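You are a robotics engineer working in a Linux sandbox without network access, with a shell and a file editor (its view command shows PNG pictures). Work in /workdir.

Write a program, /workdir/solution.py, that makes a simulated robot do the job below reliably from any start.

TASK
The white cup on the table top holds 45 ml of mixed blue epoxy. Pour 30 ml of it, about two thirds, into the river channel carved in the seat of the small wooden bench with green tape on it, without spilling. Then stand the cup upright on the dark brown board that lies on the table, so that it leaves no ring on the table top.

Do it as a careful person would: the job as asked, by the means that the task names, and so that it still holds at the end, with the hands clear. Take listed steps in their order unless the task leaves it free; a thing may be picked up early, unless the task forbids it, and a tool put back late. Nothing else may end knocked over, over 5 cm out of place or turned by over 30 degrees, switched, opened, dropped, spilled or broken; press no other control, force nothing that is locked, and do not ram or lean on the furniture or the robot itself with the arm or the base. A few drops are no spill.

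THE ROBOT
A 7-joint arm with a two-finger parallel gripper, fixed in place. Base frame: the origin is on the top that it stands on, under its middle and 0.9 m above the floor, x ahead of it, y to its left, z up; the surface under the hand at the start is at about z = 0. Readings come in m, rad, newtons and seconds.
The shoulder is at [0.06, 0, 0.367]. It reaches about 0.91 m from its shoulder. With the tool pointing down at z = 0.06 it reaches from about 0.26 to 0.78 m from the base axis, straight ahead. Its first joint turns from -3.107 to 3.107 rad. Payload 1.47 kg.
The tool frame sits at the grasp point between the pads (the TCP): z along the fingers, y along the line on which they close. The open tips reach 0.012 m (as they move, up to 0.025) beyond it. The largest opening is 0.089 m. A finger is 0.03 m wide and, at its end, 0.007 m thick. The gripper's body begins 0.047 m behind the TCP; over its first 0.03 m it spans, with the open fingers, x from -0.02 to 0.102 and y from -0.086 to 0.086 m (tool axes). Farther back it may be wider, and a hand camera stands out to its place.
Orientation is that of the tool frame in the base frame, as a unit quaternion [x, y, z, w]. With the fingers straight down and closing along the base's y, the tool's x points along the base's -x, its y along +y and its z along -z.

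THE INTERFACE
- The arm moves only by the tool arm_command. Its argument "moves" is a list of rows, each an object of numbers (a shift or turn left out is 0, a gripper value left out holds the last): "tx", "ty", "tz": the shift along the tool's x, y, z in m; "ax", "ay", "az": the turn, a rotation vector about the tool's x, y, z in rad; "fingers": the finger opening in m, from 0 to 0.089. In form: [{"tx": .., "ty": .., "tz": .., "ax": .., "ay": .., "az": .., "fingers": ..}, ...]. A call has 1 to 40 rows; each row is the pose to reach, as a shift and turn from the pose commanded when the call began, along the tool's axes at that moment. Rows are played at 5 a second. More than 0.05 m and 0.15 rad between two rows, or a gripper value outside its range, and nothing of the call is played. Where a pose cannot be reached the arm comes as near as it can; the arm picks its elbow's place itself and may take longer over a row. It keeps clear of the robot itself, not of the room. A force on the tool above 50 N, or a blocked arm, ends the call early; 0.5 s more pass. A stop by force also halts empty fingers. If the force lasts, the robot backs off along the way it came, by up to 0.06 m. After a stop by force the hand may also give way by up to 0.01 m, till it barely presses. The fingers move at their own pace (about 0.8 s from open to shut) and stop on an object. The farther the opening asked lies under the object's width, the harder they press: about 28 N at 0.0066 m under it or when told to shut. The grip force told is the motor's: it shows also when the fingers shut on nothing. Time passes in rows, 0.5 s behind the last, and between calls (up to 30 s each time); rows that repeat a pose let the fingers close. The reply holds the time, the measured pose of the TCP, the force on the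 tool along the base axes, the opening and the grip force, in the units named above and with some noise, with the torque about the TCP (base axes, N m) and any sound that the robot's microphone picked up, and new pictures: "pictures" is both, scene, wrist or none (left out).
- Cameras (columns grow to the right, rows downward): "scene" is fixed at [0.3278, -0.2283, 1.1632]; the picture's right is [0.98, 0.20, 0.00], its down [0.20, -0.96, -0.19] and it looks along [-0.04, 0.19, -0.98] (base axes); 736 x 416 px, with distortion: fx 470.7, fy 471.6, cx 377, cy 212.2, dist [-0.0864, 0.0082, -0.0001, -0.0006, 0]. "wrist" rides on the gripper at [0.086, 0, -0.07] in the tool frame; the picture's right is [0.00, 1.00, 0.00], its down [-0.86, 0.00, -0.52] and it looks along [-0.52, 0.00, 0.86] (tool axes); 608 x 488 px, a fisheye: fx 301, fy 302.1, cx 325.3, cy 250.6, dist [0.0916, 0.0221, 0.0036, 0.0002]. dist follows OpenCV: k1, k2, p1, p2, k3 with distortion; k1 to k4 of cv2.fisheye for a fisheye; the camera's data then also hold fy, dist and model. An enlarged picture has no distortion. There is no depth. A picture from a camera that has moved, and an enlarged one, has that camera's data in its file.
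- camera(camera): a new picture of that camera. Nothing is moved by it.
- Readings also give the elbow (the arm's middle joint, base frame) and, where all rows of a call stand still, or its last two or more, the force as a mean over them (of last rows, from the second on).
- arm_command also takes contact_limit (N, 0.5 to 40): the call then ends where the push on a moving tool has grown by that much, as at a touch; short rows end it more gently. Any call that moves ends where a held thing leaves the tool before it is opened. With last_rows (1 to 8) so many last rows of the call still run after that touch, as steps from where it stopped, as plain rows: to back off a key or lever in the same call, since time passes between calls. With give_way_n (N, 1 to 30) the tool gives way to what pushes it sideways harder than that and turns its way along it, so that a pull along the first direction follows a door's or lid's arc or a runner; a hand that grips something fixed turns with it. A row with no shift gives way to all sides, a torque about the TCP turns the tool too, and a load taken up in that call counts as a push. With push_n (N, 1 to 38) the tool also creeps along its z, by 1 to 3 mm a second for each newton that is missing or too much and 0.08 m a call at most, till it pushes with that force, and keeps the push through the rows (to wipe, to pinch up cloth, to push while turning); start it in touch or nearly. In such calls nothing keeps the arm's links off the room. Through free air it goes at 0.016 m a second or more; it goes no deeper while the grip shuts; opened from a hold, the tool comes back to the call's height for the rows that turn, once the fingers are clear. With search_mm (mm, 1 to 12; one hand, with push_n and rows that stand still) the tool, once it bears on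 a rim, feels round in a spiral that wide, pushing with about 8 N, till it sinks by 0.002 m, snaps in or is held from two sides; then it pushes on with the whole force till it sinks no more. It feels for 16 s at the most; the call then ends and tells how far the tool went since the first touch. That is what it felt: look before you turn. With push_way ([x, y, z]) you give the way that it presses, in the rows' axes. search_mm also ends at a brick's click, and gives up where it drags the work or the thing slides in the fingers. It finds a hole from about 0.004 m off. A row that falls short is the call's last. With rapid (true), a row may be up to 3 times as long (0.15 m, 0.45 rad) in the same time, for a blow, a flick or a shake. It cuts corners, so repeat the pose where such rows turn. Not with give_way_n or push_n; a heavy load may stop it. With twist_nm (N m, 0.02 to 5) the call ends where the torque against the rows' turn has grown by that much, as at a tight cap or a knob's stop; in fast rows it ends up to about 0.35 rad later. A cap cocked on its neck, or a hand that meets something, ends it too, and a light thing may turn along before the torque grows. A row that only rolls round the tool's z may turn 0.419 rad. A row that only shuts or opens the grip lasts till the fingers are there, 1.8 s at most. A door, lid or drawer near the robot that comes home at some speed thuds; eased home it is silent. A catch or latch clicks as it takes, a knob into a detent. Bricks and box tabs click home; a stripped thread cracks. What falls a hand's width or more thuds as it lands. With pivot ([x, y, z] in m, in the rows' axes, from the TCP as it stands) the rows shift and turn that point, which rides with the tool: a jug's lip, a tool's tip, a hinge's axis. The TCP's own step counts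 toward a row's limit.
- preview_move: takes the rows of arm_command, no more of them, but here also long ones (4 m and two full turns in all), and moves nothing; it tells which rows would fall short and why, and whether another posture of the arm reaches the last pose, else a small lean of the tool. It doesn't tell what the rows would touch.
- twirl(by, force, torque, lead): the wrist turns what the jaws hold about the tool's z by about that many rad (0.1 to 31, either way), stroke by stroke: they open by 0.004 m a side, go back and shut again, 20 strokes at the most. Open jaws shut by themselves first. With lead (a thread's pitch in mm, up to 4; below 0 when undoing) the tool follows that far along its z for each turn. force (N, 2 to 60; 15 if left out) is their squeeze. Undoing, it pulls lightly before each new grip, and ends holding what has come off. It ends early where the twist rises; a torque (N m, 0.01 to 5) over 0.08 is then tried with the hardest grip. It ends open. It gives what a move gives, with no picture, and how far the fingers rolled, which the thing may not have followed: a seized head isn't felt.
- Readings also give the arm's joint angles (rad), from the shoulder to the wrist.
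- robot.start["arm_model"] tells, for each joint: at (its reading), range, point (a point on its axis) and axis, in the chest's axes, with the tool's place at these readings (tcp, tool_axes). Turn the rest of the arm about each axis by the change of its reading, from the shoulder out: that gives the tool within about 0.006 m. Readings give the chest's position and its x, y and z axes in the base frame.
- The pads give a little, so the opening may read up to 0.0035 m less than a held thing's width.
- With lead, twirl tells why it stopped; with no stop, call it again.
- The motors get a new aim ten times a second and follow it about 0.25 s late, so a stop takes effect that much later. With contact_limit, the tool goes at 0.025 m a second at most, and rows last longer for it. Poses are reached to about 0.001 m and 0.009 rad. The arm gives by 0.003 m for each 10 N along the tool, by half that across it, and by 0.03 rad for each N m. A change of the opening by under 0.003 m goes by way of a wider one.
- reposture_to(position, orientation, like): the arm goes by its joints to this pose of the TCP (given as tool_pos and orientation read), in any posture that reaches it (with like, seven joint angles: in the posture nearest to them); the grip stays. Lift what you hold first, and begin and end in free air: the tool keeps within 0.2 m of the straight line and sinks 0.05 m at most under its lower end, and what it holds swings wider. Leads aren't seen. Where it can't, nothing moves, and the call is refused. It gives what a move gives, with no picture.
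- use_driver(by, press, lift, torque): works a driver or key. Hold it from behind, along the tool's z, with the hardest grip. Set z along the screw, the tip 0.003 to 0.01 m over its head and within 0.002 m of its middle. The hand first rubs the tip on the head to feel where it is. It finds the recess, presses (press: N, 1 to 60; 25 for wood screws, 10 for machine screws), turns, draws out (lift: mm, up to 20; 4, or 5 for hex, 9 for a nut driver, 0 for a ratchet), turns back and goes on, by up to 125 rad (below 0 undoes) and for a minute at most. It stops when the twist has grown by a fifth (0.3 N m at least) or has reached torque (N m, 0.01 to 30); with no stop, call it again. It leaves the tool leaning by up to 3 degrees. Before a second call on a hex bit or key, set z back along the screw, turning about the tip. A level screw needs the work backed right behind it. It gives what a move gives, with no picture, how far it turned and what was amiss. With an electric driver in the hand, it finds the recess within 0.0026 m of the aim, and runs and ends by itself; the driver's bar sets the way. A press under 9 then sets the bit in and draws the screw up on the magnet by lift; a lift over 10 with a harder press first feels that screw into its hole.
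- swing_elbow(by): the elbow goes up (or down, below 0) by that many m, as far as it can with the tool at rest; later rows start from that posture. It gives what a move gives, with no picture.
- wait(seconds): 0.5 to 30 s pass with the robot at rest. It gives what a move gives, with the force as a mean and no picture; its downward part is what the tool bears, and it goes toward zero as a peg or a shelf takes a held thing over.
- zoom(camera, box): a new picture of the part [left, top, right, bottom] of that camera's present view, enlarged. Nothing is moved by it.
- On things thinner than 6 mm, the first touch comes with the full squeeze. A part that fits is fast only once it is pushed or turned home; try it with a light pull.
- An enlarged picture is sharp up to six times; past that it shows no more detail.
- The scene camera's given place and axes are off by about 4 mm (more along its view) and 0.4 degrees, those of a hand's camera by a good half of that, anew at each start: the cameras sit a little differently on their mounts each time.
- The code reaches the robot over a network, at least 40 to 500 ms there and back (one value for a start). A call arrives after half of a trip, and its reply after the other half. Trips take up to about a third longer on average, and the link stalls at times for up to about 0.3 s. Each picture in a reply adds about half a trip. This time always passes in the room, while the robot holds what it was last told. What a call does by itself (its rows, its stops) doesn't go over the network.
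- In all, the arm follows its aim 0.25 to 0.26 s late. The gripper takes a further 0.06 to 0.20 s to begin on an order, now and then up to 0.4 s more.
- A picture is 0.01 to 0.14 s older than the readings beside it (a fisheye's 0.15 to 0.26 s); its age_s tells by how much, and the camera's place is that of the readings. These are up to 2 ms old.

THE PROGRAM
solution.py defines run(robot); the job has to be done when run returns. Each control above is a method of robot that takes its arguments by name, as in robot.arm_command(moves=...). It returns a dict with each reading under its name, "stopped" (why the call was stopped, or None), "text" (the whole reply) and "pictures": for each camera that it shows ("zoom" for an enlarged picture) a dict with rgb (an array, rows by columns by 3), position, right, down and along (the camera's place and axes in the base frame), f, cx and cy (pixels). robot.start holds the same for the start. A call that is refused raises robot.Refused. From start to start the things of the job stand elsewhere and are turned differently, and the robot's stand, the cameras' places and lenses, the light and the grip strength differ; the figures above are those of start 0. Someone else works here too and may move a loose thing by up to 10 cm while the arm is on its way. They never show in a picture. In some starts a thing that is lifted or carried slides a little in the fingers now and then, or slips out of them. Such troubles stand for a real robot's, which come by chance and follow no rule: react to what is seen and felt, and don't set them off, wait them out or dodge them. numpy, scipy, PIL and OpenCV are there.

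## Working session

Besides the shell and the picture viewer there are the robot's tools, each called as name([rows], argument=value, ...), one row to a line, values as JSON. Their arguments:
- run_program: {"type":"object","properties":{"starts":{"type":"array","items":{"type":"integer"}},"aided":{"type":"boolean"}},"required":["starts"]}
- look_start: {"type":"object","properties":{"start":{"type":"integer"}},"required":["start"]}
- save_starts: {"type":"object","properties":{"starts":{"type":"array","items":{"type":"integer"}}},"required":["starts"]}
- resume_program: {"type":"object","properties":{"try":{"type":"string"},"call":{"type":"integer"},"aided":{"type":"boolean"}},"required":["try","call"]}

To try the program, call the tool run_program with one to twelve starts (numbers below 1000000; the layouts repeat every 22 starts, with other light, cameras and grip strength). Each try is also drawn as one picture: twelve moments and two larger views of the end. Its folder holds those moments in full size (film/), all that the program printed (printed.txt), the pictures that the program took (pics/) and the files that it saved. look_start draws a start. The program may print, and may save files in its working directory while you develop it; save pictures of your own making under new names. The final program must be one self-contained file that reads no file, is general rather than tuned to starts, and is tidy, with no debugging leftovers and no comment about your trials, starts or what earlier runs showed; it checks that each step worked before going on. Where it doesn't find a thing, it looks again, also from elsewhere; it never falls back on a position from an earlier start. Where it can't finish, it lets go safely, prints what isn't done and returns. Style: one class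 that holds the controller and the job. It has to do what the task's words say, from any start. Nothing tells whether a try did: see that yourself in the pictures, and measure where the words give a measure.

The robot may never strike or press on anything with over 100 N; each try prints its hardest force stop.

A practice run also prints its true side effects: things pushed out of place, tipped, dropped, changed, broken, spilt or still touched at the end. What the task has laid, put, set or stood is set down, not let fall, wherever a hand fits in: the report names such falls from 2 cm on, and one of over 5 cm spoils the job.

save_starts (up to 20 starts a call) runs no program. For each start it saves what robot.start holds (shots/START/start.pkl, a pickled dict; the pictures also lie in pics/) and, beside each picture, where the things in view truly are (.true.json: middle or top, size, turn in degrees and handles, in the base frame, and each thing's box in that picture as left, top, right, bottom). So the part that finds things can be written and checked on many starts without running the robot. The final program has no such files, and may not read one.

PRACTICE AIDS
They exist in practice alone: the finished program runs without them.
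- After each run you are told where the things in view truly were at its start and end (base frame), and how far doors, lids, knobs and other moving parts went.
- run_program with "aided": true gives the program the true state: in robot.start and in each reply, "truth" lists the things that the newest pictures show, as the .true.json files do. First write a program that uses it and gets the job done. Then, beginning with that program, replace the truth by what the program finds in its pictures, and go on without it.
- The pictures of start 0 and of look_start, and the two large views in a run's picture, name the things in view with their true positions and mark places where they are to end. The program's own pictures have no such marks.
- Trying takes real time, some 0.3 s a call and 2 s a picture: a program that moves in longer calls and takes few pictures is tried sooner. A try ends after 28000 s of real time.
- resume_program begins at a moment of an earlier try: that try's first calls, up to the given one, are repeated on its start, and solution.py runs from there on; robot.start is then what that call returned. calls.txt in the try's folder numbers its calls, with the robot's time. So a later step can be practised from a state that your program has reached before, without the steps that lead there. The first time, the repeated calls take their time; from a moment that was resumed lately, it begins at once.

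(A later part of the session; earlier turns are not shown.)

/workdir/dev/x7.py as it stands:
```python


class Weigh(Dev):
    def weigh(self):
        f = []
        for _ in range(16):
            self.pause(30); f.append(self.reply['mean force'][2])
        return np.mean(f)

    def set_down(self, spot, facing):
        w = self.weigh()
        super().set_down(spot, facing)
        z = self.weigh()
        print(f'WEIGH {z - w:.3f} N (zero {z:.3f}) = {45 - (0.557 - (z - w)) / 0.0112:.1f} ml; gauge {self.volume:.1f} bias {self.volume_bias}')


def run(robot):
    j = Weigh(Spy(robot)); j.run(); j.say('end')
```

View /workdir/out/a.png

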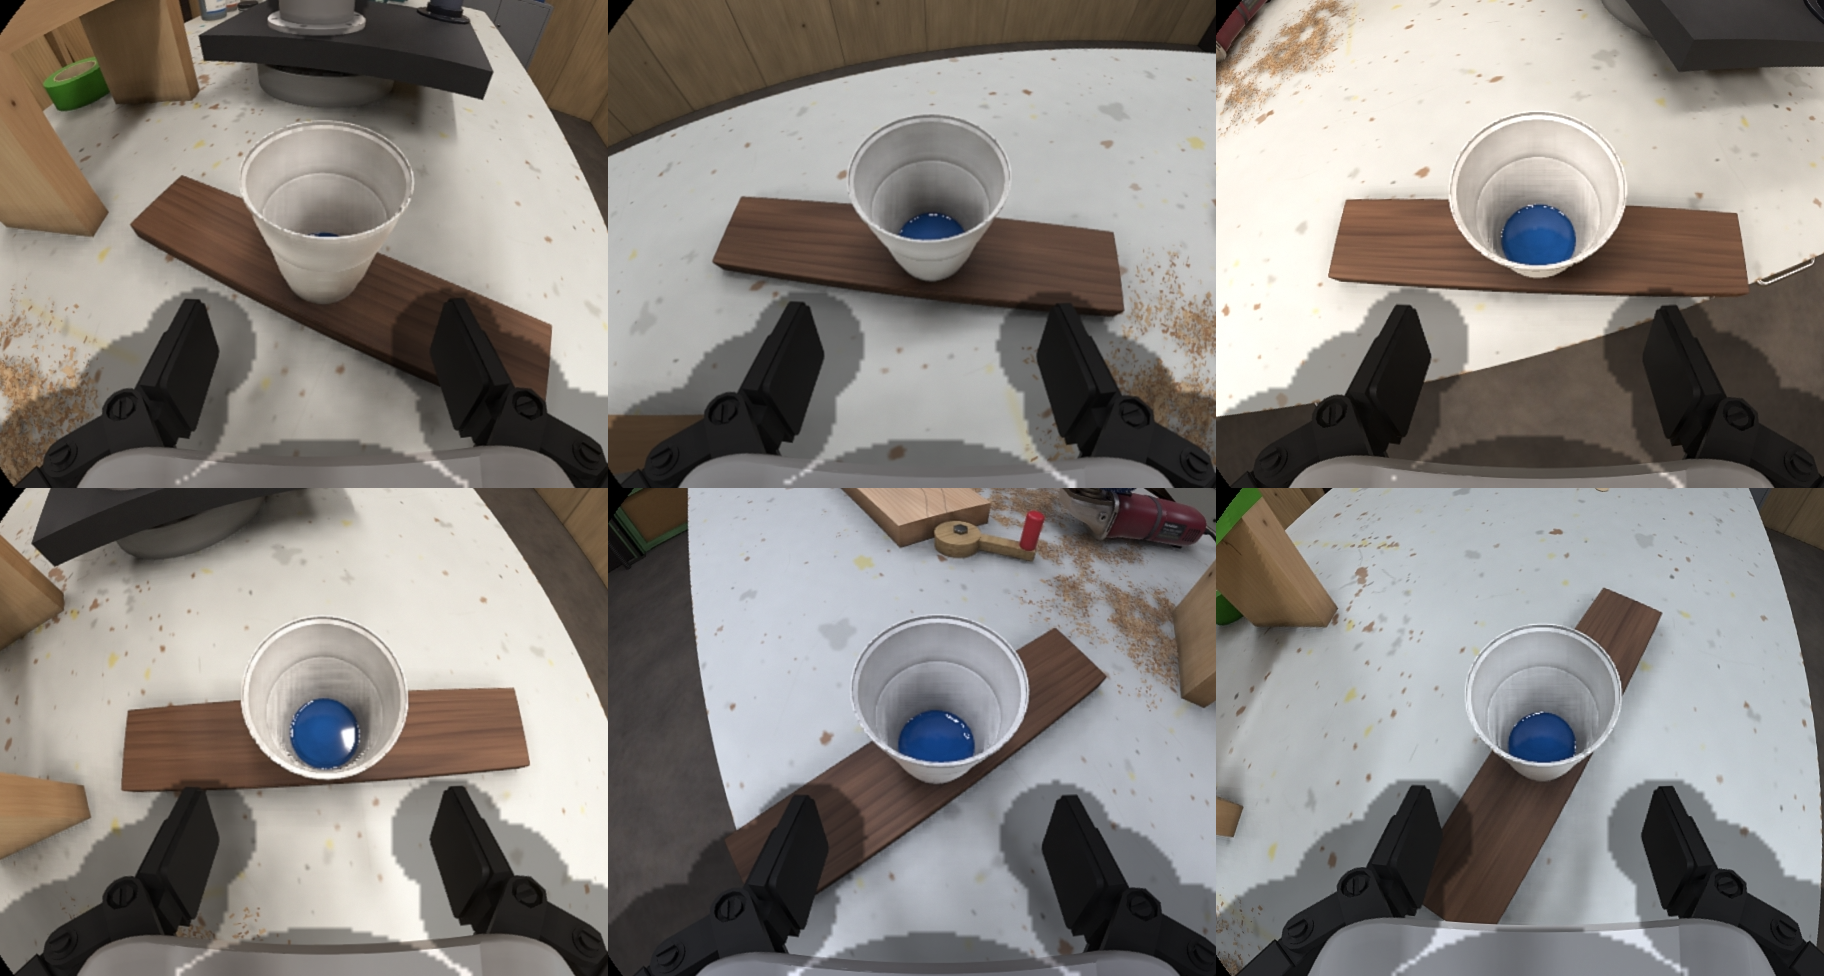

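```bash
cd /workdir && cat build.sh && wc -l src/* dev/h1.py dev/x7.py && cat src/a_head* src/b_geom*
```

```text
#!/bin/bash
# build.sh [dev file ...]
cd /workdir; cat src/a_head.py src/b_geom.py src/c_vision.py src/c_fine.py src/d_class.py src/e_plan.py src/f_job.py "$@" > solution.py; python3 -B -c "import solution"
   76 src/a_head.py
  250 src/b_geom.py
  185 src/c_fine.py
  216 src/c_vision.py
  265 src/d_class.py
  171 src/e_plan.py
  258 src/f_job.py
  117 dev/h1.py
   18 dev/x7.py
 1556 total
"""Pour 30 ml of epoxy into the bench's river channel, then stand the cup on the dark board."""

import cv2
import numpy as np
from scipy import fft, ndimage
from scipy.optimize import least_squares
from scipy.spatial.transform import Rotation, Slerp

# Lengths are in m, angles in rad and volumes in ml. A place on the table is (x, y, yaw).
UP = np.array([0.0, 0.0, 1.0])
DEG = np.pi / 180

# The cup. Its frame has the origin under the middle of its foot and z along its axis.
CUP_HEIGHT, RIM_RADIUS, FOOT_RADIUS, TAPER = 0.094, 0.0436, 0.028, 0.16
FULL_ML, POUR_ML = 45.0, 30.0
# Height and radius of the epoxy's surface in the full cup, and how they change with each ml.
POOL_FULL, POOL_PER_ML = np.array([0.02, 0.02955]), np.array([0.000385, 0.000058])
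# Edges (+) and plain bands (-) on the rim: tenths of a mm inside its outer edge, and a weight.
RIM_EDGES = ((0, 0.5), (24, 0.5), (38, -0.4), (48, 0.4), (62, -0.4))

# The bench and the board. Their frames have the origin in the middle and x along the length.
SEAT_HALF, SEAT_HEIGHT = np.array([0.148, 0.072]), 0.2
CHANNEL = np.array([(-0.126, -0.071), (-0.104, -0.041), (-0.076, -0.019), (-0.041, -0.003),
                    (-0.002, 0.007), (0.029, -0.004), (0.054, -0.028), (0.074, -0.051),
                    (0.089, -0.071)])
CHANNEL_HALF, CHANNEL_DEPTH = 0.018, 0.0095
BOARD_HALF, BOARD_HEIGHT = np.array([0.177, 0.0365]), 0.019

# The grip: the pads' upper edges meet the cup's wall well below the rim, which would crack.
GRIP_HEIGHT = 0.071
GRIP_IN_TOOL = np.array([0.015, 0.0, 0.007])
OPEN, SHUT = 0.089, 0.072
# A cup that slides to a narrower part lets the gap shrink by SLACK. The fingers then close by
# TIGHTEN, the least step that they make without opening first.
SLACK, TIGHTEN = 0.0009, 0.0031
STANDOFF = 0.075
CARRY_HEIGHT = 0.255
CLEAR_HEIGHT = 0.355

# The pour: the tilt at which so many ml stay in the cup after a dwell of so many seconds.
LEFT_ML, TILTS = (6, 11, 15, 20, 26, 33, 45), np.array([83, 80, 78, 76, 74, 72, 68]) * DEG
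DWELL = 8
AIM_TILT, DRIP_TILT, LAST_TILT = 45 * DEG, 55 * DEG, 83 * DEG
TOLERANCE_ML = 2.0

# The robot as rows of balls: (joint, from, to, radius), from the shoulder with all joints at zero.
LINKS = (
    (0, (0, 0, -0.22), (0, 0, 0), 0.06),
    (1, (0, 0.085, 0), (0, 0.085, 0.12), 0.05),
    (2, (0, 0, 0.13), (0.0525, 0, 0.293), 0.055),
    (2, (0.0525, -0.07, 0.293), (0.0525, -0.07, 0.293), 0.055),
    (3, (-0.025, -0.07, 0.37), (-0.025, -0.07, 0.37), 0.05),
    (3, (-0.025, 0, 0.37), (-0.025, 0, 0.48), 0.05),
    (4, (-0.025, -0.04, 0.53), (-0.025, -0.065, 0.58), 0.036),
    (5, (-0.025, -0.055, 0.6355), (-0.025, 0.012, 0.6355), 0.048),
    (5, (-0.063, 0, 0.63), (-0.063, 0, 0.63), 0.05),
    (5, (-0.101, 0, 0.625), (-0.101, 0, 0.72), 0.049),
)
# The hand as balls in the tool frame: (x, y, z, radius).
HAND = np.array([(0, 0, -0.08, 0.04), (0, 0, -0.12, 0.044), (0.086, 0, -0.075, 0.027),
                 (0.06, 0, -0.11, 0.025)]
                + [(0, side * y, z, r) for side in (-1, 1) for y, z, r in
                   ((0.046, 0.002, 0.017), (0.054, -0.025, 0.02), (0.066, -0.052, 0.022),
                    (0.05, -0.08, 0.022))])
CUP_BALLS = np.array([(0, 0, 0.034, 0.034), (0, 0, 0.066, 0.04)]
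                     + [(r * np.cos(a), r * np.sin(a), z, 0.002)
                        for r, z in ((FOOT_RADIUS, 0.002), (RIM_RADIUS, CUP_HEIGHT))
                        for a in np.arange(8) * np.pi / 4])
CUP_OUTLINE = np.vstack([CUP_BALLS, (0, 0, CUP_HEIGHT, 0.037)])
# The robot's own stand: a plate (middle, half sizes, top) and a mast with a box on top.
PLATE = ((-0.012, 0.04, 0.0), (0.14, 0.172), 0.1)
MAST = (-0.107, 0.169)
STRAIGHT_ELBOW, WRIST_LENGTH, WRIST_REACH = 0.4, 0.247, 0.72

# The space over the table in which other things may lie, as a grid of cells.
ROOM_CORNER, ROOM_CELL, ROOM_SHAPE = np.array([-0.4, -1.0, 0.005]), 0.0125, (124, 161, 20)


# ---------------------------------------------------------------- geometry

def wrap(angle):
    return (angle + np.pi) % (2 * np.pi) - np.pi


def heading(angle):
    """Level unit vectors at these angles from x."""
    angle = np.asarray(angle, float)
    return np.stack([np.cos(angle), np.sin(angle), np.zeros_like(angle)], -1)


def turn(vectors):
    """Rotation matrices of an array of rotation vectors."""
    vectors = np.asarray(vectors, float)
    return Rotation.from_rotvec(vectors.reshape(-1, 3)).as_matrix().reshape(*vectors.shape, 3)


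def about_z(angle):
    return turn(np.asarray(angle, float)[..., None] * UP)


def rotate(matrices, vectors):
    return (matrices @ np.asarray(vectors)[..., None])[..., 0]


def on_thing(place, local, height):
    """Base frame points of points (x, y) in the frame of a thing at this place."""
    c, s = np.cos(place[2]), np.sin(place[2])
    x, y = np.asarray(local)[..., 0], np.asarray(local)[..., 1]
    return np.stack([place[0] + c * x - s * y, place[1] + s * x + c * y, height + 0 * x], -1)


def in_thing(place, points):
    """The x and y of base frame points in the frame of a thing at this place."""
    c, s = np.cos(place[2]), np.sin(place[2])
    dx, dy = points[..., 0] - place[0], points[..., 1] - place[1]
    return c * dx + s * dy, c * dy - s * dx


def box_distance(points, place, half, top):
    """Signed distance from a box that stands on the table."""
    x, y = in_thing(place, points)
    out = np.stack([abs(x) - half[0], abs(y) - half[1], points[..., 2] - top])
    return np.sqrt((np.maximum(out, 0) ** 2).sum(0)) + np.minimum(out.max(0), 0)


def post_distance(points, middle, radius, bottom, top):
    """Signed distance from an upright cylinder."""
    side = np.hypot(points[..., 0] - middle[0], points[..., 1] - middle[1]) - radius
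    end = np.maximum(points[..., 2] - top, bottom - points[..., 2])
    return np.hypot(np.maximum(side, 0), np.maximum(end, 0)) + np.minimum(np.maximum(side, end), 0)


def steps(reach, step):
    return np.arange(-round(reach / step), round(reach / step) + 1) * step


def grid(half, step):
    """Points (x, y) that cover a rectangle about the origin, as rows by columns by 2."""
    return np.stack(np.meshgrid(steps(half[0], step), steps(half[1], step)), -1)


def ring(radius, height, count=48):
    return radius * heading(np.arange(count) * 2 * np.pi / count) + height * UP


def outline(half):
    """Points (x, y) round a rectangle about the origin, and the outward normal at each."""
    points, normals = [], []
    for normal in np.array([(1, 0), (0, 1), (-1, 0), (0, -1)]):
        along = abs(normal[::-1])
        points.append(normal * half + steps(half @ along - 0.006, 0.006)[:, None] * along)
        normals.append(normal + 0 * points[-1])
    return np.vstack(points), np.vstack(normals)


def pool_of(volume):
    """Height and radius of the epoxy's surface in the upright cup."""
    return POOL_FULL + POOL_PER_ML * (volume - FULL_ML)


def along_channel(share):
    """Point and direction of the channel's middle line, at a share of its length."""
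    run = np.r_[0, np.cumsum(np.linalg.norm(np.diff(CHANNEL, axis=0), axis=1))]

    def point(s):
        return np.stack([np.interp(s, run / run[-1], column) for column in CHANNEL.T], -1)

    way = point(share + 0.04) - point(share - 0.04)
    return point(share), np.arctan2(way[..., 1], way[..., 0])


def channel_distance(local):
    """Distance of points of the seat from the channel's middle line."""
    offsets, runs = local[..., None, :] - CHANNEL[:-1], np.diff(CHANNEL, axis=0)
    share = np.clip((offsets * runs).sum(-1) / (runs ** 2).sum(-1), 0, 1)
    return np.linalg.norm(offsets - share[..., None] * runs, axis=-1).min(-1)


def shortfall(value, enough):
    """0 where a margin is enough, rising to 1 where it is nil."""
    return np.maximum(1 - value / enough, 0) ** 2


# ---------------------------------------------------------------- the arm's kinematics

def link_frames(arm, joints):
    """For rows of joint angles: each link's rotation and shift, and the joints' axes and points."""
    rotation = np.broadcast_to(np.eye(3), (len(joints), 3, 3))
    shift = np.zeros((len(joints), 3))
    frames, axes, points = [], [], []
    for axis, point, angle in zip(arm["axes"], arm["points"], joints.T):
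        axes.append(rotation @ axis)
        points.append(rotation @ point + shift)
        cross = np.cross(np.eye(3), axis)
        angle = angle[:, None, None]
        rotation = rotation @ (np.eye(3) + np.sin(angle) * cross
                               + (1 - np.cos(angle)) * (cross @ cross))
        shift = points[-1] - rotation @ point
        frames.append((rotation, shift))
    return frames, np.stack(axes, 1), np.stack(points, 1)


def read_arm(start):
    """The arm's axes, tool and balls with all joints at zero, in the base frame."""
    model = start["arm_model"]
    axes = np.array(model["axis"])
    chest = np.array(start["chest position"])
    arm = {"axes": axes / np.linalg.norm(axes, axis=1, keepdims=True),
           "points": np.array(model["point"]) + chest}
    frames, axes, points = link_frames(arm, -np.array([model["at"]]))
    rotation, shift = frames[-1][0][0], frames[-1][1][0]
    tool = Rotation.from_matrix(np.array(model["tool_axes"]).T).as_matrix()
    balls = np.array([(joint, *(points[0, 0] + middle), radius) for joint, a, b, radius in LINKS
                      for middle in np.linspace(a, b, 1 + int(np.ceil(
                          np.linalg.norm(np.subtract(a, b)) / 0.055)))])
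    return {"axes": axes[0], "points": points[0], "limits": np.array(model["range"]),
            "tcp": rotation @ (model["tcp"] + chest) + shift, "tool": rotation @ tool,
            "owner": balls[:, 0].astype(int), "balls": balls[:, 1:]}


def tool_pose(arm, joints):
    rotation, shift = link_frames(arm, joints)[0][-1]
    return rotation @ arm["tcp"] + shift, rotation @ arm["tool"]


def step_toward(arm, joints, position, orientation, damping=1e-5):
    """The least joint motion toward tool poses, as the arm makes it, and the error before it."""
    frames, axes, points = link_frames(arm, joints)
    rotation, shift = frames[-1]
    tcp = rotation @ arm["tcp"] + shift
    off = orientation @ (rotation @ arm["tool"]).transpose(0, 2, 1)
    twist = np.stack([off[:, 2, 1] - off[:, 1, 2], off[:, 0, 2] - off[:, 2, 0],
                      off[:, 1, 0] - off[:, 0, 1]], 1) / 2
    angle = np.arctan2(np.linalg.norm(twist, axis=1), (np.trace(off, axis1=1, axis2=2) - 1) / 2)
    twist *= (angle / np.maximum(np.sin(angle), 1e-9))[:, None]
    error = np.concatenate([position - tcp, twist], 1)
    effect = np.concatenate([np.cross(axes, tcp[:, None] - points), axes], 2)
    normal = effect.transpose(0, 2, 1) @ effect + damping * np.eye(6)
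    motion = (effect @ np.linalg.solve(normal, error[..., None]))[..., 0]
    return np.clip(motion, -0.4, 0.4), np.linalg.norm(error[:, :3], axis=1) + 0.15 * angle


def body_balls(arm, joints, hand):
    """Middles of the links' balls, then of the hand's, for rows of joint angles; and the radii."""
    frames = link_frames(arm, joints)[0]
    in_zero = np.vstack([arm["balls"][:, :3], arm["tcp"] + hand[:, :3] @ arm["tool"].T])
    owner = np.r_[arm["owner"], np.full(len(hand), 6)]
    middles = [in_zero[owner == joint] @ rotation.transpose(0, 2, 1) + shift[:, None]
               for joint, (rotation, shift) in enumerate(frames)]
    return np.concatenate(middles, 1), np.r_[arm["balls"][:, 3], hand[:, 3]]


# ---------------------------------------------------------------- poses of the cup and the tool
# A hold is the tool's (position, orientation) in the cup's frame. A path is (positions,
# orientations), with one row for each candidate and one column for each step.

def hold_at(pitch):
    """The hold with the fingers pointing this far below level and the camera above the cup."""
    c, s = np.cos(pitch), np.sin(pitch)
    orientation = np.array([[s, 0, c], [0, -1, 0], [c, 0, -s]])
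    return GRIP_HEIGHT * UP - orientation @ GRIP_IN_TOOL, orientation


def tool_for(hold, foot, attitude):
    return foot + attitude @ hold[0], attitude @ hold[1]


def hand_with_cup(hold, balls=CUP_BALLS):
    return np.vstack([HAND, np.column_stack([(balls[:, :3] - hold[0]) @ hold[1], balls[:, 3]])])


def join(*paths):
    return tuple(np.concatenate(parts, 1) for parts in zip(*paths))


def backward(path):
    return path[0][:, ::-1], path[1][:, ::-1]


def lift_path(hold, foot, facing, heights):
    """The upright cup, at each of these heights over its foot's place."""
    feet = foot[:, None] * (1, 1, 0) + np.asarray(heights)[:, None] * UP
    return tool_for(hold, feet, about_z(facing[:, None] + 0 * feet[..., 0]))


def leave_path(hold, foot, facing):
    """The open hand, from round the standing cup, back along its fingers and then up."""
    position, orientation = tool_for(hold, foot, about_z(facing))
    back = position[:, None] - orientation[:, None, :, 2] * np.linspace(0, STANDOFF, 3)[:, None]
    rise = np.linspace(0, 1, 6)[1:, None] * (CLEAR_HEIGHT - back[:, -1:, 2:]) * UP
    positions = np.concatenate([back, back[:, -1:] + rise], 1)
    return positions, np.repeat(orientation[:, None], positions.shape[1], 1)


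def carry_path(hold, shoulder, foot, facing, to_foot, to_facing, steps=14):
    """The upright cup, on an arc round the robot from one place to each of some others."""
    share = np.linspace(0, 1, steps + 1)[1:]

    def polar(point):
        x, y = point[..., 0] - shoulder[0], point[..., 1] - shoulder[1]
        return np.hypot(x, y), np.arctan2(y, x)

    def blend(a, b):
        return a + (b - a)[:, None] * share

    (radius, bearing), (to_radius, to_bearing) = polar(foot), polar(to_foot)
    bearings = blend(bearing, to_bearing)
    across = wrap(facing - bearing)
    facings = bearings + blend(across, across + wrap(to_facing - to_bearing - across))
    feet = (shoulder * (1, 1, 0) + blend(radius, to_radius)[..., None] * heading(bearings)
            + blend(foot[2], to_foot[:, 2])[..., None] * UP)
    return tool_for(hold, feet, about_z(facings))


def tilt_path(hold, target, way, facing, tilts):
    """The cup tipped toward `way` by each tilt, its lip over the target and as low as is safe."""
    tilts = np.asarray(tilts, float)
    attitude = (turn(heading(way + np.pi / 2)[:, None] * tilts[:, None])
                @ about_z(facing)[:, None])
    lip = RIM_RADIUS * heading(way - facing) + CUP_HEIGHT * UP
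    balls = np.vstack([np.column_stack([hold[0] + HAND[:, :3] @ hold[1].T, HAND[:, 3]]), CUP_BALLS])
    lowest = (attitude[..., 2, :] @ balls[:, :3].T - balls[:, 3]).min(-1)
    gap = np.interp(tilts, (0, 50 * DEG), (CARRY_HEIGHT - SEAT_HEIGHT, 0.018))
    foot = target[:, None] - rotate(attitude, lip[:, None])
    foot[..., 2] = SEAT_HEIGHT + gap - lowest
    return tool_for(hold, foot, attitude)
```

```bash
cd /workdir && cat src/c_vision*
```

```text
# ---------------------------------------------------------------- pictures
# A view is a camera's picture with "log" (its colours' logarithms) and "clear" (1 where the
# robot and what it holds do not block the sight).

def camera_axes(view):
    return np.array([view["right"], view["down"], view["along"]], float)


def focal(view):
    return np.array([view["f"], view.get("fy", view["f"])], float)


def project(view, points):
    """Pixels of base frame points."""
    seen = (points - view["position"]) @ camera_axes(view).T
    if view.get("model") == "fisheye":
        side = np.hypot(seen[..., 0], seen[..., 1]) + 1e-12
        angle = np.arctan2(side, seen[..., 2])
        bent = angle * np.polyval(np.r_[view["dist"][::-1], 1], angle ** 2)
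        flat = seen[..., :2] * (bent / side)[..., None]
    else:
        flat = seen[..., :2] / np.maximum(seen[..., 2:], 1e-3)
        if view.get("dist") is not None:
            k1, k2, _, _, k3 = view["dist"]
            square = np.minimum((flat ** 2).sum(-1, keepdims=True), 2.0)
            flat = flat * np.polyval([k3, k2, k1, 1], square)
    return flat * focal(view) + (view["cx"], view["cy"])


def rays(view, pixels):
    """Unit directions, in the base frame, of pixels."""
    flat = ((pixels - (view["cx"], view["cy"])) / focal(view)).reshape(-1, 1, 2)
    if view.get("model") == "fisheye":
        flat = cv2.fisheye.undistortPoints(flat, np.eye(3), np.array(view["dist"], float))
    elif view.get("dist") is not None:
        flat = cv2.undistortPoints(flat, np.eye(3), np.array(view["dist"], float))
    flat = flat.reshape(pixels.shape)
    ways = np.concatenate([flat, np.ones_like(flat[..., :1])], -1) @ camera_axes(view)
    return ways / np.linalg.norm(ways, axis=-1, keepdims=True)


def blocked(eye, ways, middles, radii):
    """Which lines of sight from the eye pass through one of the balls."""
    offsets = middles - eye
    distance = np.linalg.norm(offsets, axis=-1)
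    outside = distance > radii + 0.012
    cone = np.sqrt(1 - (radii[outside] / distance[outside]) ** 2)
    return (ways @ (offsets[outside] / distance[outside, None]).T > cone).any(-1)


def make_view(picture, middles, radii):
    """A view of a picture, or of another view, in which these balls block the sight."""
    view = dict(picture, position=np.array(picture["position"], float))
    height, width = picture["rgb"].shape[:2]
    pixels = np.stack(np.meshgrid(np.linspace(1.5, width - 2.5, width // 4),
                                  np.linspace(1.5, height - 2.5, height // 4)), -1)
    clear = ~blocked(view["position"], rays(view, pixels), middles, radii + 0.004)
    view["clear"] = cv2.resize(clear.astype(np.float32), (width, height)) * picture.get("clear", 1)
    view["clear"][picture["rgb"].max(-1) < 3] = 0
    view["log"] = np.log(picture["rgb"].astype(np.float32) + 8)
    return view


def sample(view, image, points):
    """An image of this view, read where the points (rows by columns by 3) show; 0 outside it."""
    pixels = project(view, points).astype(np.float32)
    return cv2.remap(image, pixels[..., 0], pixels[..., 1], cv2.INTER_LINEAR)


def visible(view, points):
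    return sample(view, view["clear"], points) > 0.99


def blur(image, sigma):
    return cv2.GaussianBlur(image, (0, 0), sigma)


def ramp(value, low, high):
    return np.clip((value - low) / (high - low), 0, 1)


def box_round(view, points):
    """The part of the picture that shows these points, or None where they lie outside it."""
    pixels = project(view, points).reshape(-1, 2)
    size = np.array(view["rgb"].shape[1::-1])
    low, high = np.maximum(pixels.min(0), 0), np.minimum(pixels.max(0), size - 1)
    return [int(v) for v in (*low, *high)] if (high - low).min() > 20 else None


def colours(view):
    """Lightness, warmth (red over blue) and yellowness, against the white of the table top."""
    log = blur(view["log"], 0.7)
    light, spread = log.mean(-1), np.ptp(log, axis=-1)
    plain = (view["clear"] > 0.99) & (spread < 0.22) & (log.max(-1) < np.log(258))
    plain |= not plain.any()
    white = np.median(log[plain & (light >= np.percentile(light[plain], 90) - 0.3)], 0)
    red, green, blue = np.moveaxis(log - white.astype(np.float32), -1, 0)
    return (red + green + blue) / 3, red - blue, green - blue


# ---------------------------------------------------------------- finding things on the table

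def search_table(view, height, images, shapes, judge, yaws):
    """The best place for a flat shape at this height, and its score.

    `shapes` gives masks for points in the thing's frame. `judge` scores the images' means
    under them, and gets the share of the first mask that is in sight.
    """
    plane = on_thing((0.5, 0, 0), grid((0.75, 0.95), 0.007), height)
    patch = grid((0.2, 0.2), 0.007)
    size = [fft.next_fast_len(n + len(patch), True) for n in plane.shape[:2]]
    middle = tuple(slice(len(patch) // 2, len(patch) // 2 + n) for n in plane.shape[:2])
    seen = visible(view, plane).astype(np.float32)
    layers = fft.rfft2([sample(view, blur(image.astype(np.float32), 1), plane) * seen
                        for image in images] + [seen], size)
    best = (-np.inf, None)
    for yaw in yaws:
        masks = np.array(shapes(on_thing((0, 0, -yaw), -patch, 0)[..., :2]), np.float32)
        masks = fft.rfft2(masks / masks.sum((1, 2), keepdims=True), size)

        def spread(layer, mask):
            return fft.irfft2(layers[layer] * masks[mask], size)[middle]

        shares = [spread(-1, mask) for mask in range(len(masks))]
        score = judge(lambda layer, mask: spread(layer, mask) / np.maximum(shares[mask], 0.05),
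                      shares[0])
        cell = np.unravel_index(score.argmax(), score.shape)
        best = max(best, (float(score[cell]), np.r_[plane[cell][:2], yaw]), key=lambda b: b[0])
    return best


def beyond(local, half):
    return (abs(local) - half).max(-1)


def spot_bench(view):
    """The rough place of the bench: a pale wooden seat with the darker channel in it."""
    light, warm, yellow = colours(view)
    wood = ramp(warm, 0.15, 0.26) * ramp(light, -0.95, -0.7) * ramp(yellow, 0.03, 0.1)

    def shapes(local):
        out, off = beyond(local, SEAT_HALF), channel_distance(local)
        inside = out < -0.004
        return (inside, (out > 0.004) & (out < 0.02), inside & (off < CHANNEL_HALF),
                inside & (off > CHANNEL_HALF + 0.003) & (off < CHANNEL_HALF + 0.02))

    def judge(mean, share):
        channel = np.clip(mean(1, 3) - mean(1, 2), -0.2, 0.2)
        return (mean(0, 0) - 0.5 * mean(0, 1) + 2 * channel) * ramp(share, 0.2, 0.6)

    score, place = search_table(view, SEAT_HEIGHT, (wood, np.clip(light, -0.9, 0.3)), shapes, judge,
                                np.arange(0, 360, 5) * DEG)
    return place if score > 1.1 else None


def spot_board(view):
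    """The rough place of the board: a dark brown strip on the white table."""
    light, warm, yellow = colours(view)
    brown = ramp(warm, 0.15, 0.28) * ramp(-light, 0.4, 0.6) * ramp(yellow, -0.04, 0.03)
    table = ramp(light, -0.6, -0.35) * (1 - ramp(warm, 0.15, 0.3))

    def shapes(local):
        out = beyond(local, BOARD_HALF)
        return out < -0.003, (out > 0.006) & (out < 0.025)

    def judge(mean, share):
        return (mean(0, 0) - mean(0, 1)) * ramp(mean(1, 1), 0.1, 0.4) * ramp(share, 0.2, 0.6)

    score, place = search_table(view, BOARD_HEIGHT, (brown, table), shapes, judge,
                                np.arange(0, 180, 3) * DEG)
    return place if score > 0.7 else None


def spot_cup(view, volume, base):
    """A score and the rough place of a cup's foot at this height: blue with white wall all round."""
    light, warm, _ = colours(view)
    level, radius = pool_of(volume)
    blue = (ramp(-warm, 0.25, 0.6) * view["clear"]).astype(np.float32)
    white = (ramp(light, -1.1, -0.7) * (1 - ramp(abs(warm), 0.15, 0.3))).astype(np.float32)
    _, _, stats, middles = cv2.connectedComponentsWithStats((blue > 0.5).astype(np.uint8))
    pool = np.vstack([ring(r * radius, level, 16) for r in (0.3, 0.6, 0.85)])
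    wall = np.vstack([ring(radius + 0.008, level), ring(0.037, 0.08), ring(0.042, 0.09)])
    shifts = on_thing((0, 0, 0), grid((0.03, 0.03), 0.002), 0).reshape(-1, 1, 3)
    best = (0.45, None)
    for way in rays(view, middles)[1:][stats[1:, cv2.CC_STAT_AREA] > 25]:
        middle = view["position"] + way * (base + level - view["position"][2]) / min(way[2], -1e-3)
        if np.hypot(*middle[:2]) > 1.1 or middle[0] < -0.2:
            continue
        feet = middle - level * UP + shifts
        to_eye = view["position"] - middle
        at_rim = pool + to_eye * (CUP_HEIGHT - level) / to_eye[2]
        open_pool = pool[np.hypot(at_rim[:, 0], at_rim[:, 1]) < RIM_RADIUS]
        if len(open_pool) < 12:
            continue
        on_pool = wall + to_eye * (level - wall[:, 2:]) / to_eye[2]
        open_wall = wall[np.hypot(on_pool[:, 0], on_pool[:, 1]) > radius + 0.004]
        whiteness = sample(view, white, feet + open_wall).mean(1)
        score = np.sqrt(sample(view, blue, feet + open_pool).mean(1)) * ramp(whiteness, 0.6, 1)
        best = max(best, (score.max(), feet[score.argmax(), 0]), key=lambda b: b[0])
    return best


def clutter_heights(view, board):
    """For each pixel, how tall the thing may be that shows there: wood lies low, tools do not."""
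    light, warm, yellow = colours(view)
    wooden = (warm > 0.15) & (yellow > 0.3 * warm) & (light > -1)
    tall = ~wooden & ((light < -1) | (np.ptp([warm, yellow, 0 * warm], axis=0) > 0.3))
    heights = np.float32(0.055 * wooden + 0.11 * tall)
    if board is not None:
        edge = on_thing(board, outline(BOARD_HALF + 0.008)[0], BOARD_HEIGHT / 2)
        cv2.fillPoly(heights, [project(view, edge)[np.argsort(np.arctan2(*in_thing(board, edge)))]
                               .clip(-1e4, 1e4).astype(np.int32)], 0)
    speck = max(round(0.009 * view["f"] / view["position"][2]), 1)
    return ndimage.grey_dilation(ndimage.grey_opening(heights, speck), 2 * speck)
```

```bash
cd /workdir && cat src/c_fine*
```

```text
# ---------------------------------------------------------------- fitting outlines

def best_mix(response, step, patterns, amounts):
    """The mix of patterns of offsets that collects most response across an outline.

    `response` has a row for each point of the outline and a column for each offset. Also gives
    each point's column for that mix. What the outline leaves open stays near zero.
    """
    mixes = np.stack(np.meshgrid(*amounts), -1).reshape(-1, len(amounts))
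    middle, scores = response.shape[1] // 2, -100 * np.linalg.norm(mixes, axis=1)
    for row, pattern in zip(response, patterns / step):
        scores += row.take(np.rint(mixes @ pattern).astype(int) + middle, mode="clip")
    mix = mixes[scores.argmax()]
    return mix, np.clip(np.rint(patterns @ mix / step).astype(int) + middle, 0, 2 * middle)


def fit_outline(view, place, points, normals, heights, respond):
    """Move a guessed place until an outline lies on its edges in the picture.

    Gives the place, and for each point of the outline whether it is in sight and on an edge.
    """
    step, lever = 0.0005, 0.15
    local = points[:, None] + normals[:, None] * steps(0.05, step)[:, None]
    rows = np.arange(len(points))
    for reach, cell in ((0.024, 0.002), (0.004, 0.0005)):
        across = on_thing(place, local, heights[:, None])
        seen = ndimage.minimum_filter1d(visible(view, across), 13)
        response = respond(sample(view, blur(view["log"], 0.6), across)) * seen
        turning = (points[:, 0] * normals[:, 1] - points[:, 1] * normals[:, 0]) / lever
        mix, columns = best_mix(ndimage.gaussian_filter1d(response, 0.7 * cell / step), step,
                                np.column_stack([normals, turning]),
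                                (steps(reach, cell), steps(reach, cell), steps(0.7 * reach, cell)))
        place = np.r_[on_thing(place, mix[:2], 0)[:2], place[2] + mix[2] / lever]
    return place, seen[rows, columns], ndimage.maximum_filter1d(response, 7)[rows, columns] > 0.45


def sides(profiles, width):
    """The mean of so many samples on the inner side of each offset, and on its outer side."""
    means = ndimage.uniform_filter1d(profiles, width, 1)
    return np.roll(means, width // 2 + 1, 1), np.roll(means, -(width // 2 + 1), 1)


def fit_bench(view, place, least):
    """The bench's place from the edges of its seat and channel; None unless so many points fit."""
    points, normals = outline(SEAT_HALF)
    count = len(points)
    line, run = along_channel(np.linspace(0.08, 0.92, 35))
    for side in (-1, 1):
        outward = heading(run + side * np.pi / 2)[:, :2]
        points, normals = np.vstack([points, line + CHANNEL_HALF * outward]), np.vstack([normals, outward])

    def respond(log):
        inner, outer = sides(log[:count], 5)
        change = np.linalg.norm(inner - outer, axis=-1)
        seat = change / (change + 0.12) * ramp(inner[..., 0] - inner[..., 2], 0.12, 0.22)
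        inner, outer = sides(log[count:], 13)
        paler = (outer - inner).mean(-1).clip(0)
        return np.vstack([seat, paler / (paler + 0.1) * ramp(outer[..., 0] - outer[..., 2], 0.12, 0.22)])

    place, seen, found = fit_outline(view, place, points, normals, np.full(len(points), SEAT_HEIGHT), respond)
    seat, channel = (found[part].sum() / max(seen[part].sum(), least / 2)
                     for part in (slice(count), slice(count, None)))
    return place if seat > 0.5 and channel > 0.7 and found.sum() >= least else None


def fit_board(view, place, least):
    """The board's place from its outline on the table or floor; None unless so many points fit."""
    points, normals = outline(BOARD_HALF)
    to_eye = rotate(about_z(-place[2]), view["position"] - on_thing(place, points, 0))
    heights = np.where((to_eye[:, :2] * normals).sum(1) > 0, 0.001, BOARD_HEIGHT)

    def respond(log):
        inner, outer = sides(log, 5)
        paler = (outer - inner)[..., 2].clip(0)
        inner, outer = sides(log[..., 0] - log[..., 2], 13)
        browner = (inner - outer).clip(0)
        return np.maximum(paler / (paler + 0.25), browner / (browner + 0.22)) * ramp(browner, 0.04, 0.14)

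    place, seen, found = fit_outline(view, place, points, normals, heights, respond)
    return place if found.sum() >= max(0.65 * seen.sum(), least) else None


def trace_ring(view, middle, attitude, radius, slack, respond):
    """Lines of sight to a nearly round edge near a guessed circle, its radius within the slack."""
    angles = np.arange(120) * 3 * DEG
    ways = heading(angles) @ attitude.T
    patterns = np.stack([np.cos(angles), np.sin(angles), 1 + 0 * angles, np.cos(2 * angles)], 1)
    step, offsets = 0.0001, steps(0.018, 0.0001)
    for shift, cell, widen in ((0.012, 0.0008, 3), (0.0012, 0.0003, 1)):
        across = middle + ways[:, None] * (radius + offsets)[:, None]
        response = respond(across)
        mix, columns = best_mix(ndimage.gaussian_filter1d(response, widen), step, patterns, (
            steps(shift, cell), steps(shift, cell), steps(slack, cell), steps(slack / 2, cell)))
        middle = middle + attitude[:, :2] @ mix[:2]
    near = np.where(abs(np.arange(len(offsets)) - columns[:, None]) <= 7, response, 0)
    rows = np.flatnonzero(near.max(1) > 0.4)
    sights = across[rows, near[rows].argmax(1)] - view["position"]
    return sights / np.linalg.norm(sights, axis=1, keepdims=True)


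def trace_pool(view, middle, attitude, radius, slack):
    """Lines of sight to the edge of the epoxy, where blue gives way to the paler wall."""
    log = blur(view["log"], 0.7)

    def respond(across):
        red, _, blue = np.moveaxis(sample(view, log, across), -1, 0)
        rise = ndimage.gaussian_filter1d(ndimage.grey_opening(red, (1, 15)), 1.2, order=1).clip(0)
        blueness = ndimage.maximum_filter1d(blue - red, 13)
        return (rise / (rise + 0.05) * ramp(np.roll(blueness, 8, 1), 0.4, 0.6)
                * (1 - ramp(np.roll(blueness, -11, 1), 0.5, 0.7)))

    return trace_ring(view, middle, attitude, radius, slack, respond)


def trace_rim(view, middle, attitude):
    """Lines of sight to the rim's outer edge, known by the edges of the lip just inside it."""
    log = blur(view["log"], 0.8)

    def respond(across):
        slope = abs(ndimage.gaussian_filter1d(sample(view, log, across), 1.5, 1, order=1)).mean(-1)
        edges = slope / (slope + 0.01)
        return sum(weight * np.roll(edges, shift, 1) for shift, weight in RIM_EDGES)

    return trace_ring(view, middle, attitude, RIM_RADIUS, 0.005, respond)


def on_plane(eye, sights, point, normal):
    """Where lines of sight meet a plane, from that point of it."""
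    return eye - point + sights * ((point - eye) @ normal / (sights @ normal))[:, None]


def fit_circle(points, radius):
    """The middle of a circle through points (x, y), and how many of them lie on it."""
    def misfit(middle):
        return np.linalg.norm(points - middle, axis=1) - radius

    middle = least_squares(misfit, np.zeros(2), loss="soft_l1", f_scale=0.0005, x_scale=0.001).x
    return middle, (abs(misfit(middle)) < 0.002).sum()


def fit_cup(eye, rim, pool, foot, attitude, volume):
    """The cup's pose and content from sights of its rim and its epoxy; and the share that fits.

    The fingers press the cup slightly oval, which is fitted too.
    """
    def pose(x):
        turned = attitude @ turn([x[3], x[4], 0])
        return foot + x[:3] + (attitude - turned)[:, 2] * CUP_HEIGHT, turned

    def misfit(x):
        base, turned = pose(x)
        level, radius = pool_of(x[5])
        oval = (1, 1 - x[6])
        lip = on_plane(eye, rim, base + CUP_HEIGHT * turned[:, 2], turned[:, 2]) @ turned
        edge = on_plane(eye, pool, base + level * turned[:, 2], UP) @ turned
        return np.r_[np.linalg.norm(lip[:, :2] / oval, axis=1) - RIM_RADIUS,
                     np.linalg.norm(edge[:, :2] / oval, axis=1) - radius - TAPER * edge[:, 2]]

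    x = np.r_[np.zeros(5), volume, 0.04]
    for loss in ("soft_l1", "cauchy"):
        x = least_squares(misfit, x, loss=loss, f_scale=0.00015, x_scale="jac", gtol=None).x
    close = abs(misfit(x)) < 0.0004
    return *pose(x), x[5], min(close[:len(rim)].sum(), close[len(rim):].sum()) / 120


def finger_offset(view, position, orientation):
    """How far to the side the picture puts the middle between the two fingers."""
    side, along = np.meshgrid(steps(0.075, 0.00025), np.linspace(-0.02, 0.015, 30))
    points = position + np.stack([0.008 + 0 * side, side, along], -1) @ orientation.T
    dark = 1 - ramp(sample(view, blur(view["log"], 1), points).max(-1), np.log(50), np.log(100))
    edges = ndimage.gaussian_filter1d(dark, 2, order=1)
    shifts = np.arange(-64, 65)
    match = [-(edges * np.roll(edges[:, ::-1], shift, 1)).sum() for shift in shifts]
    return shifts[np.argmax(match)] * 0.00025 / 2


def pool_middle(view, expected, volume):
    """The bluest disc of the epoxy's size near where it is expected, in the held cup."""
    blue = ramp(view["log"][..., 2] - view["log"][..., 0], 0.4, 0.7).astype(np.float32)
    disc = np.vstack([ring(share * pool_of(volume)[1], 0, 16) for share in (0.4, 0.7, 0.95)])
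    middles = expected + on_thing((0, 0, 0), grid((0.03, 0.03), 0.002), 0).reshape(-1, 1, 3)
    scores = sample(view, blue, middles + disc).mean(1)
    return middles[scores > scores.max() - 0.05].mean((0, 1))
```

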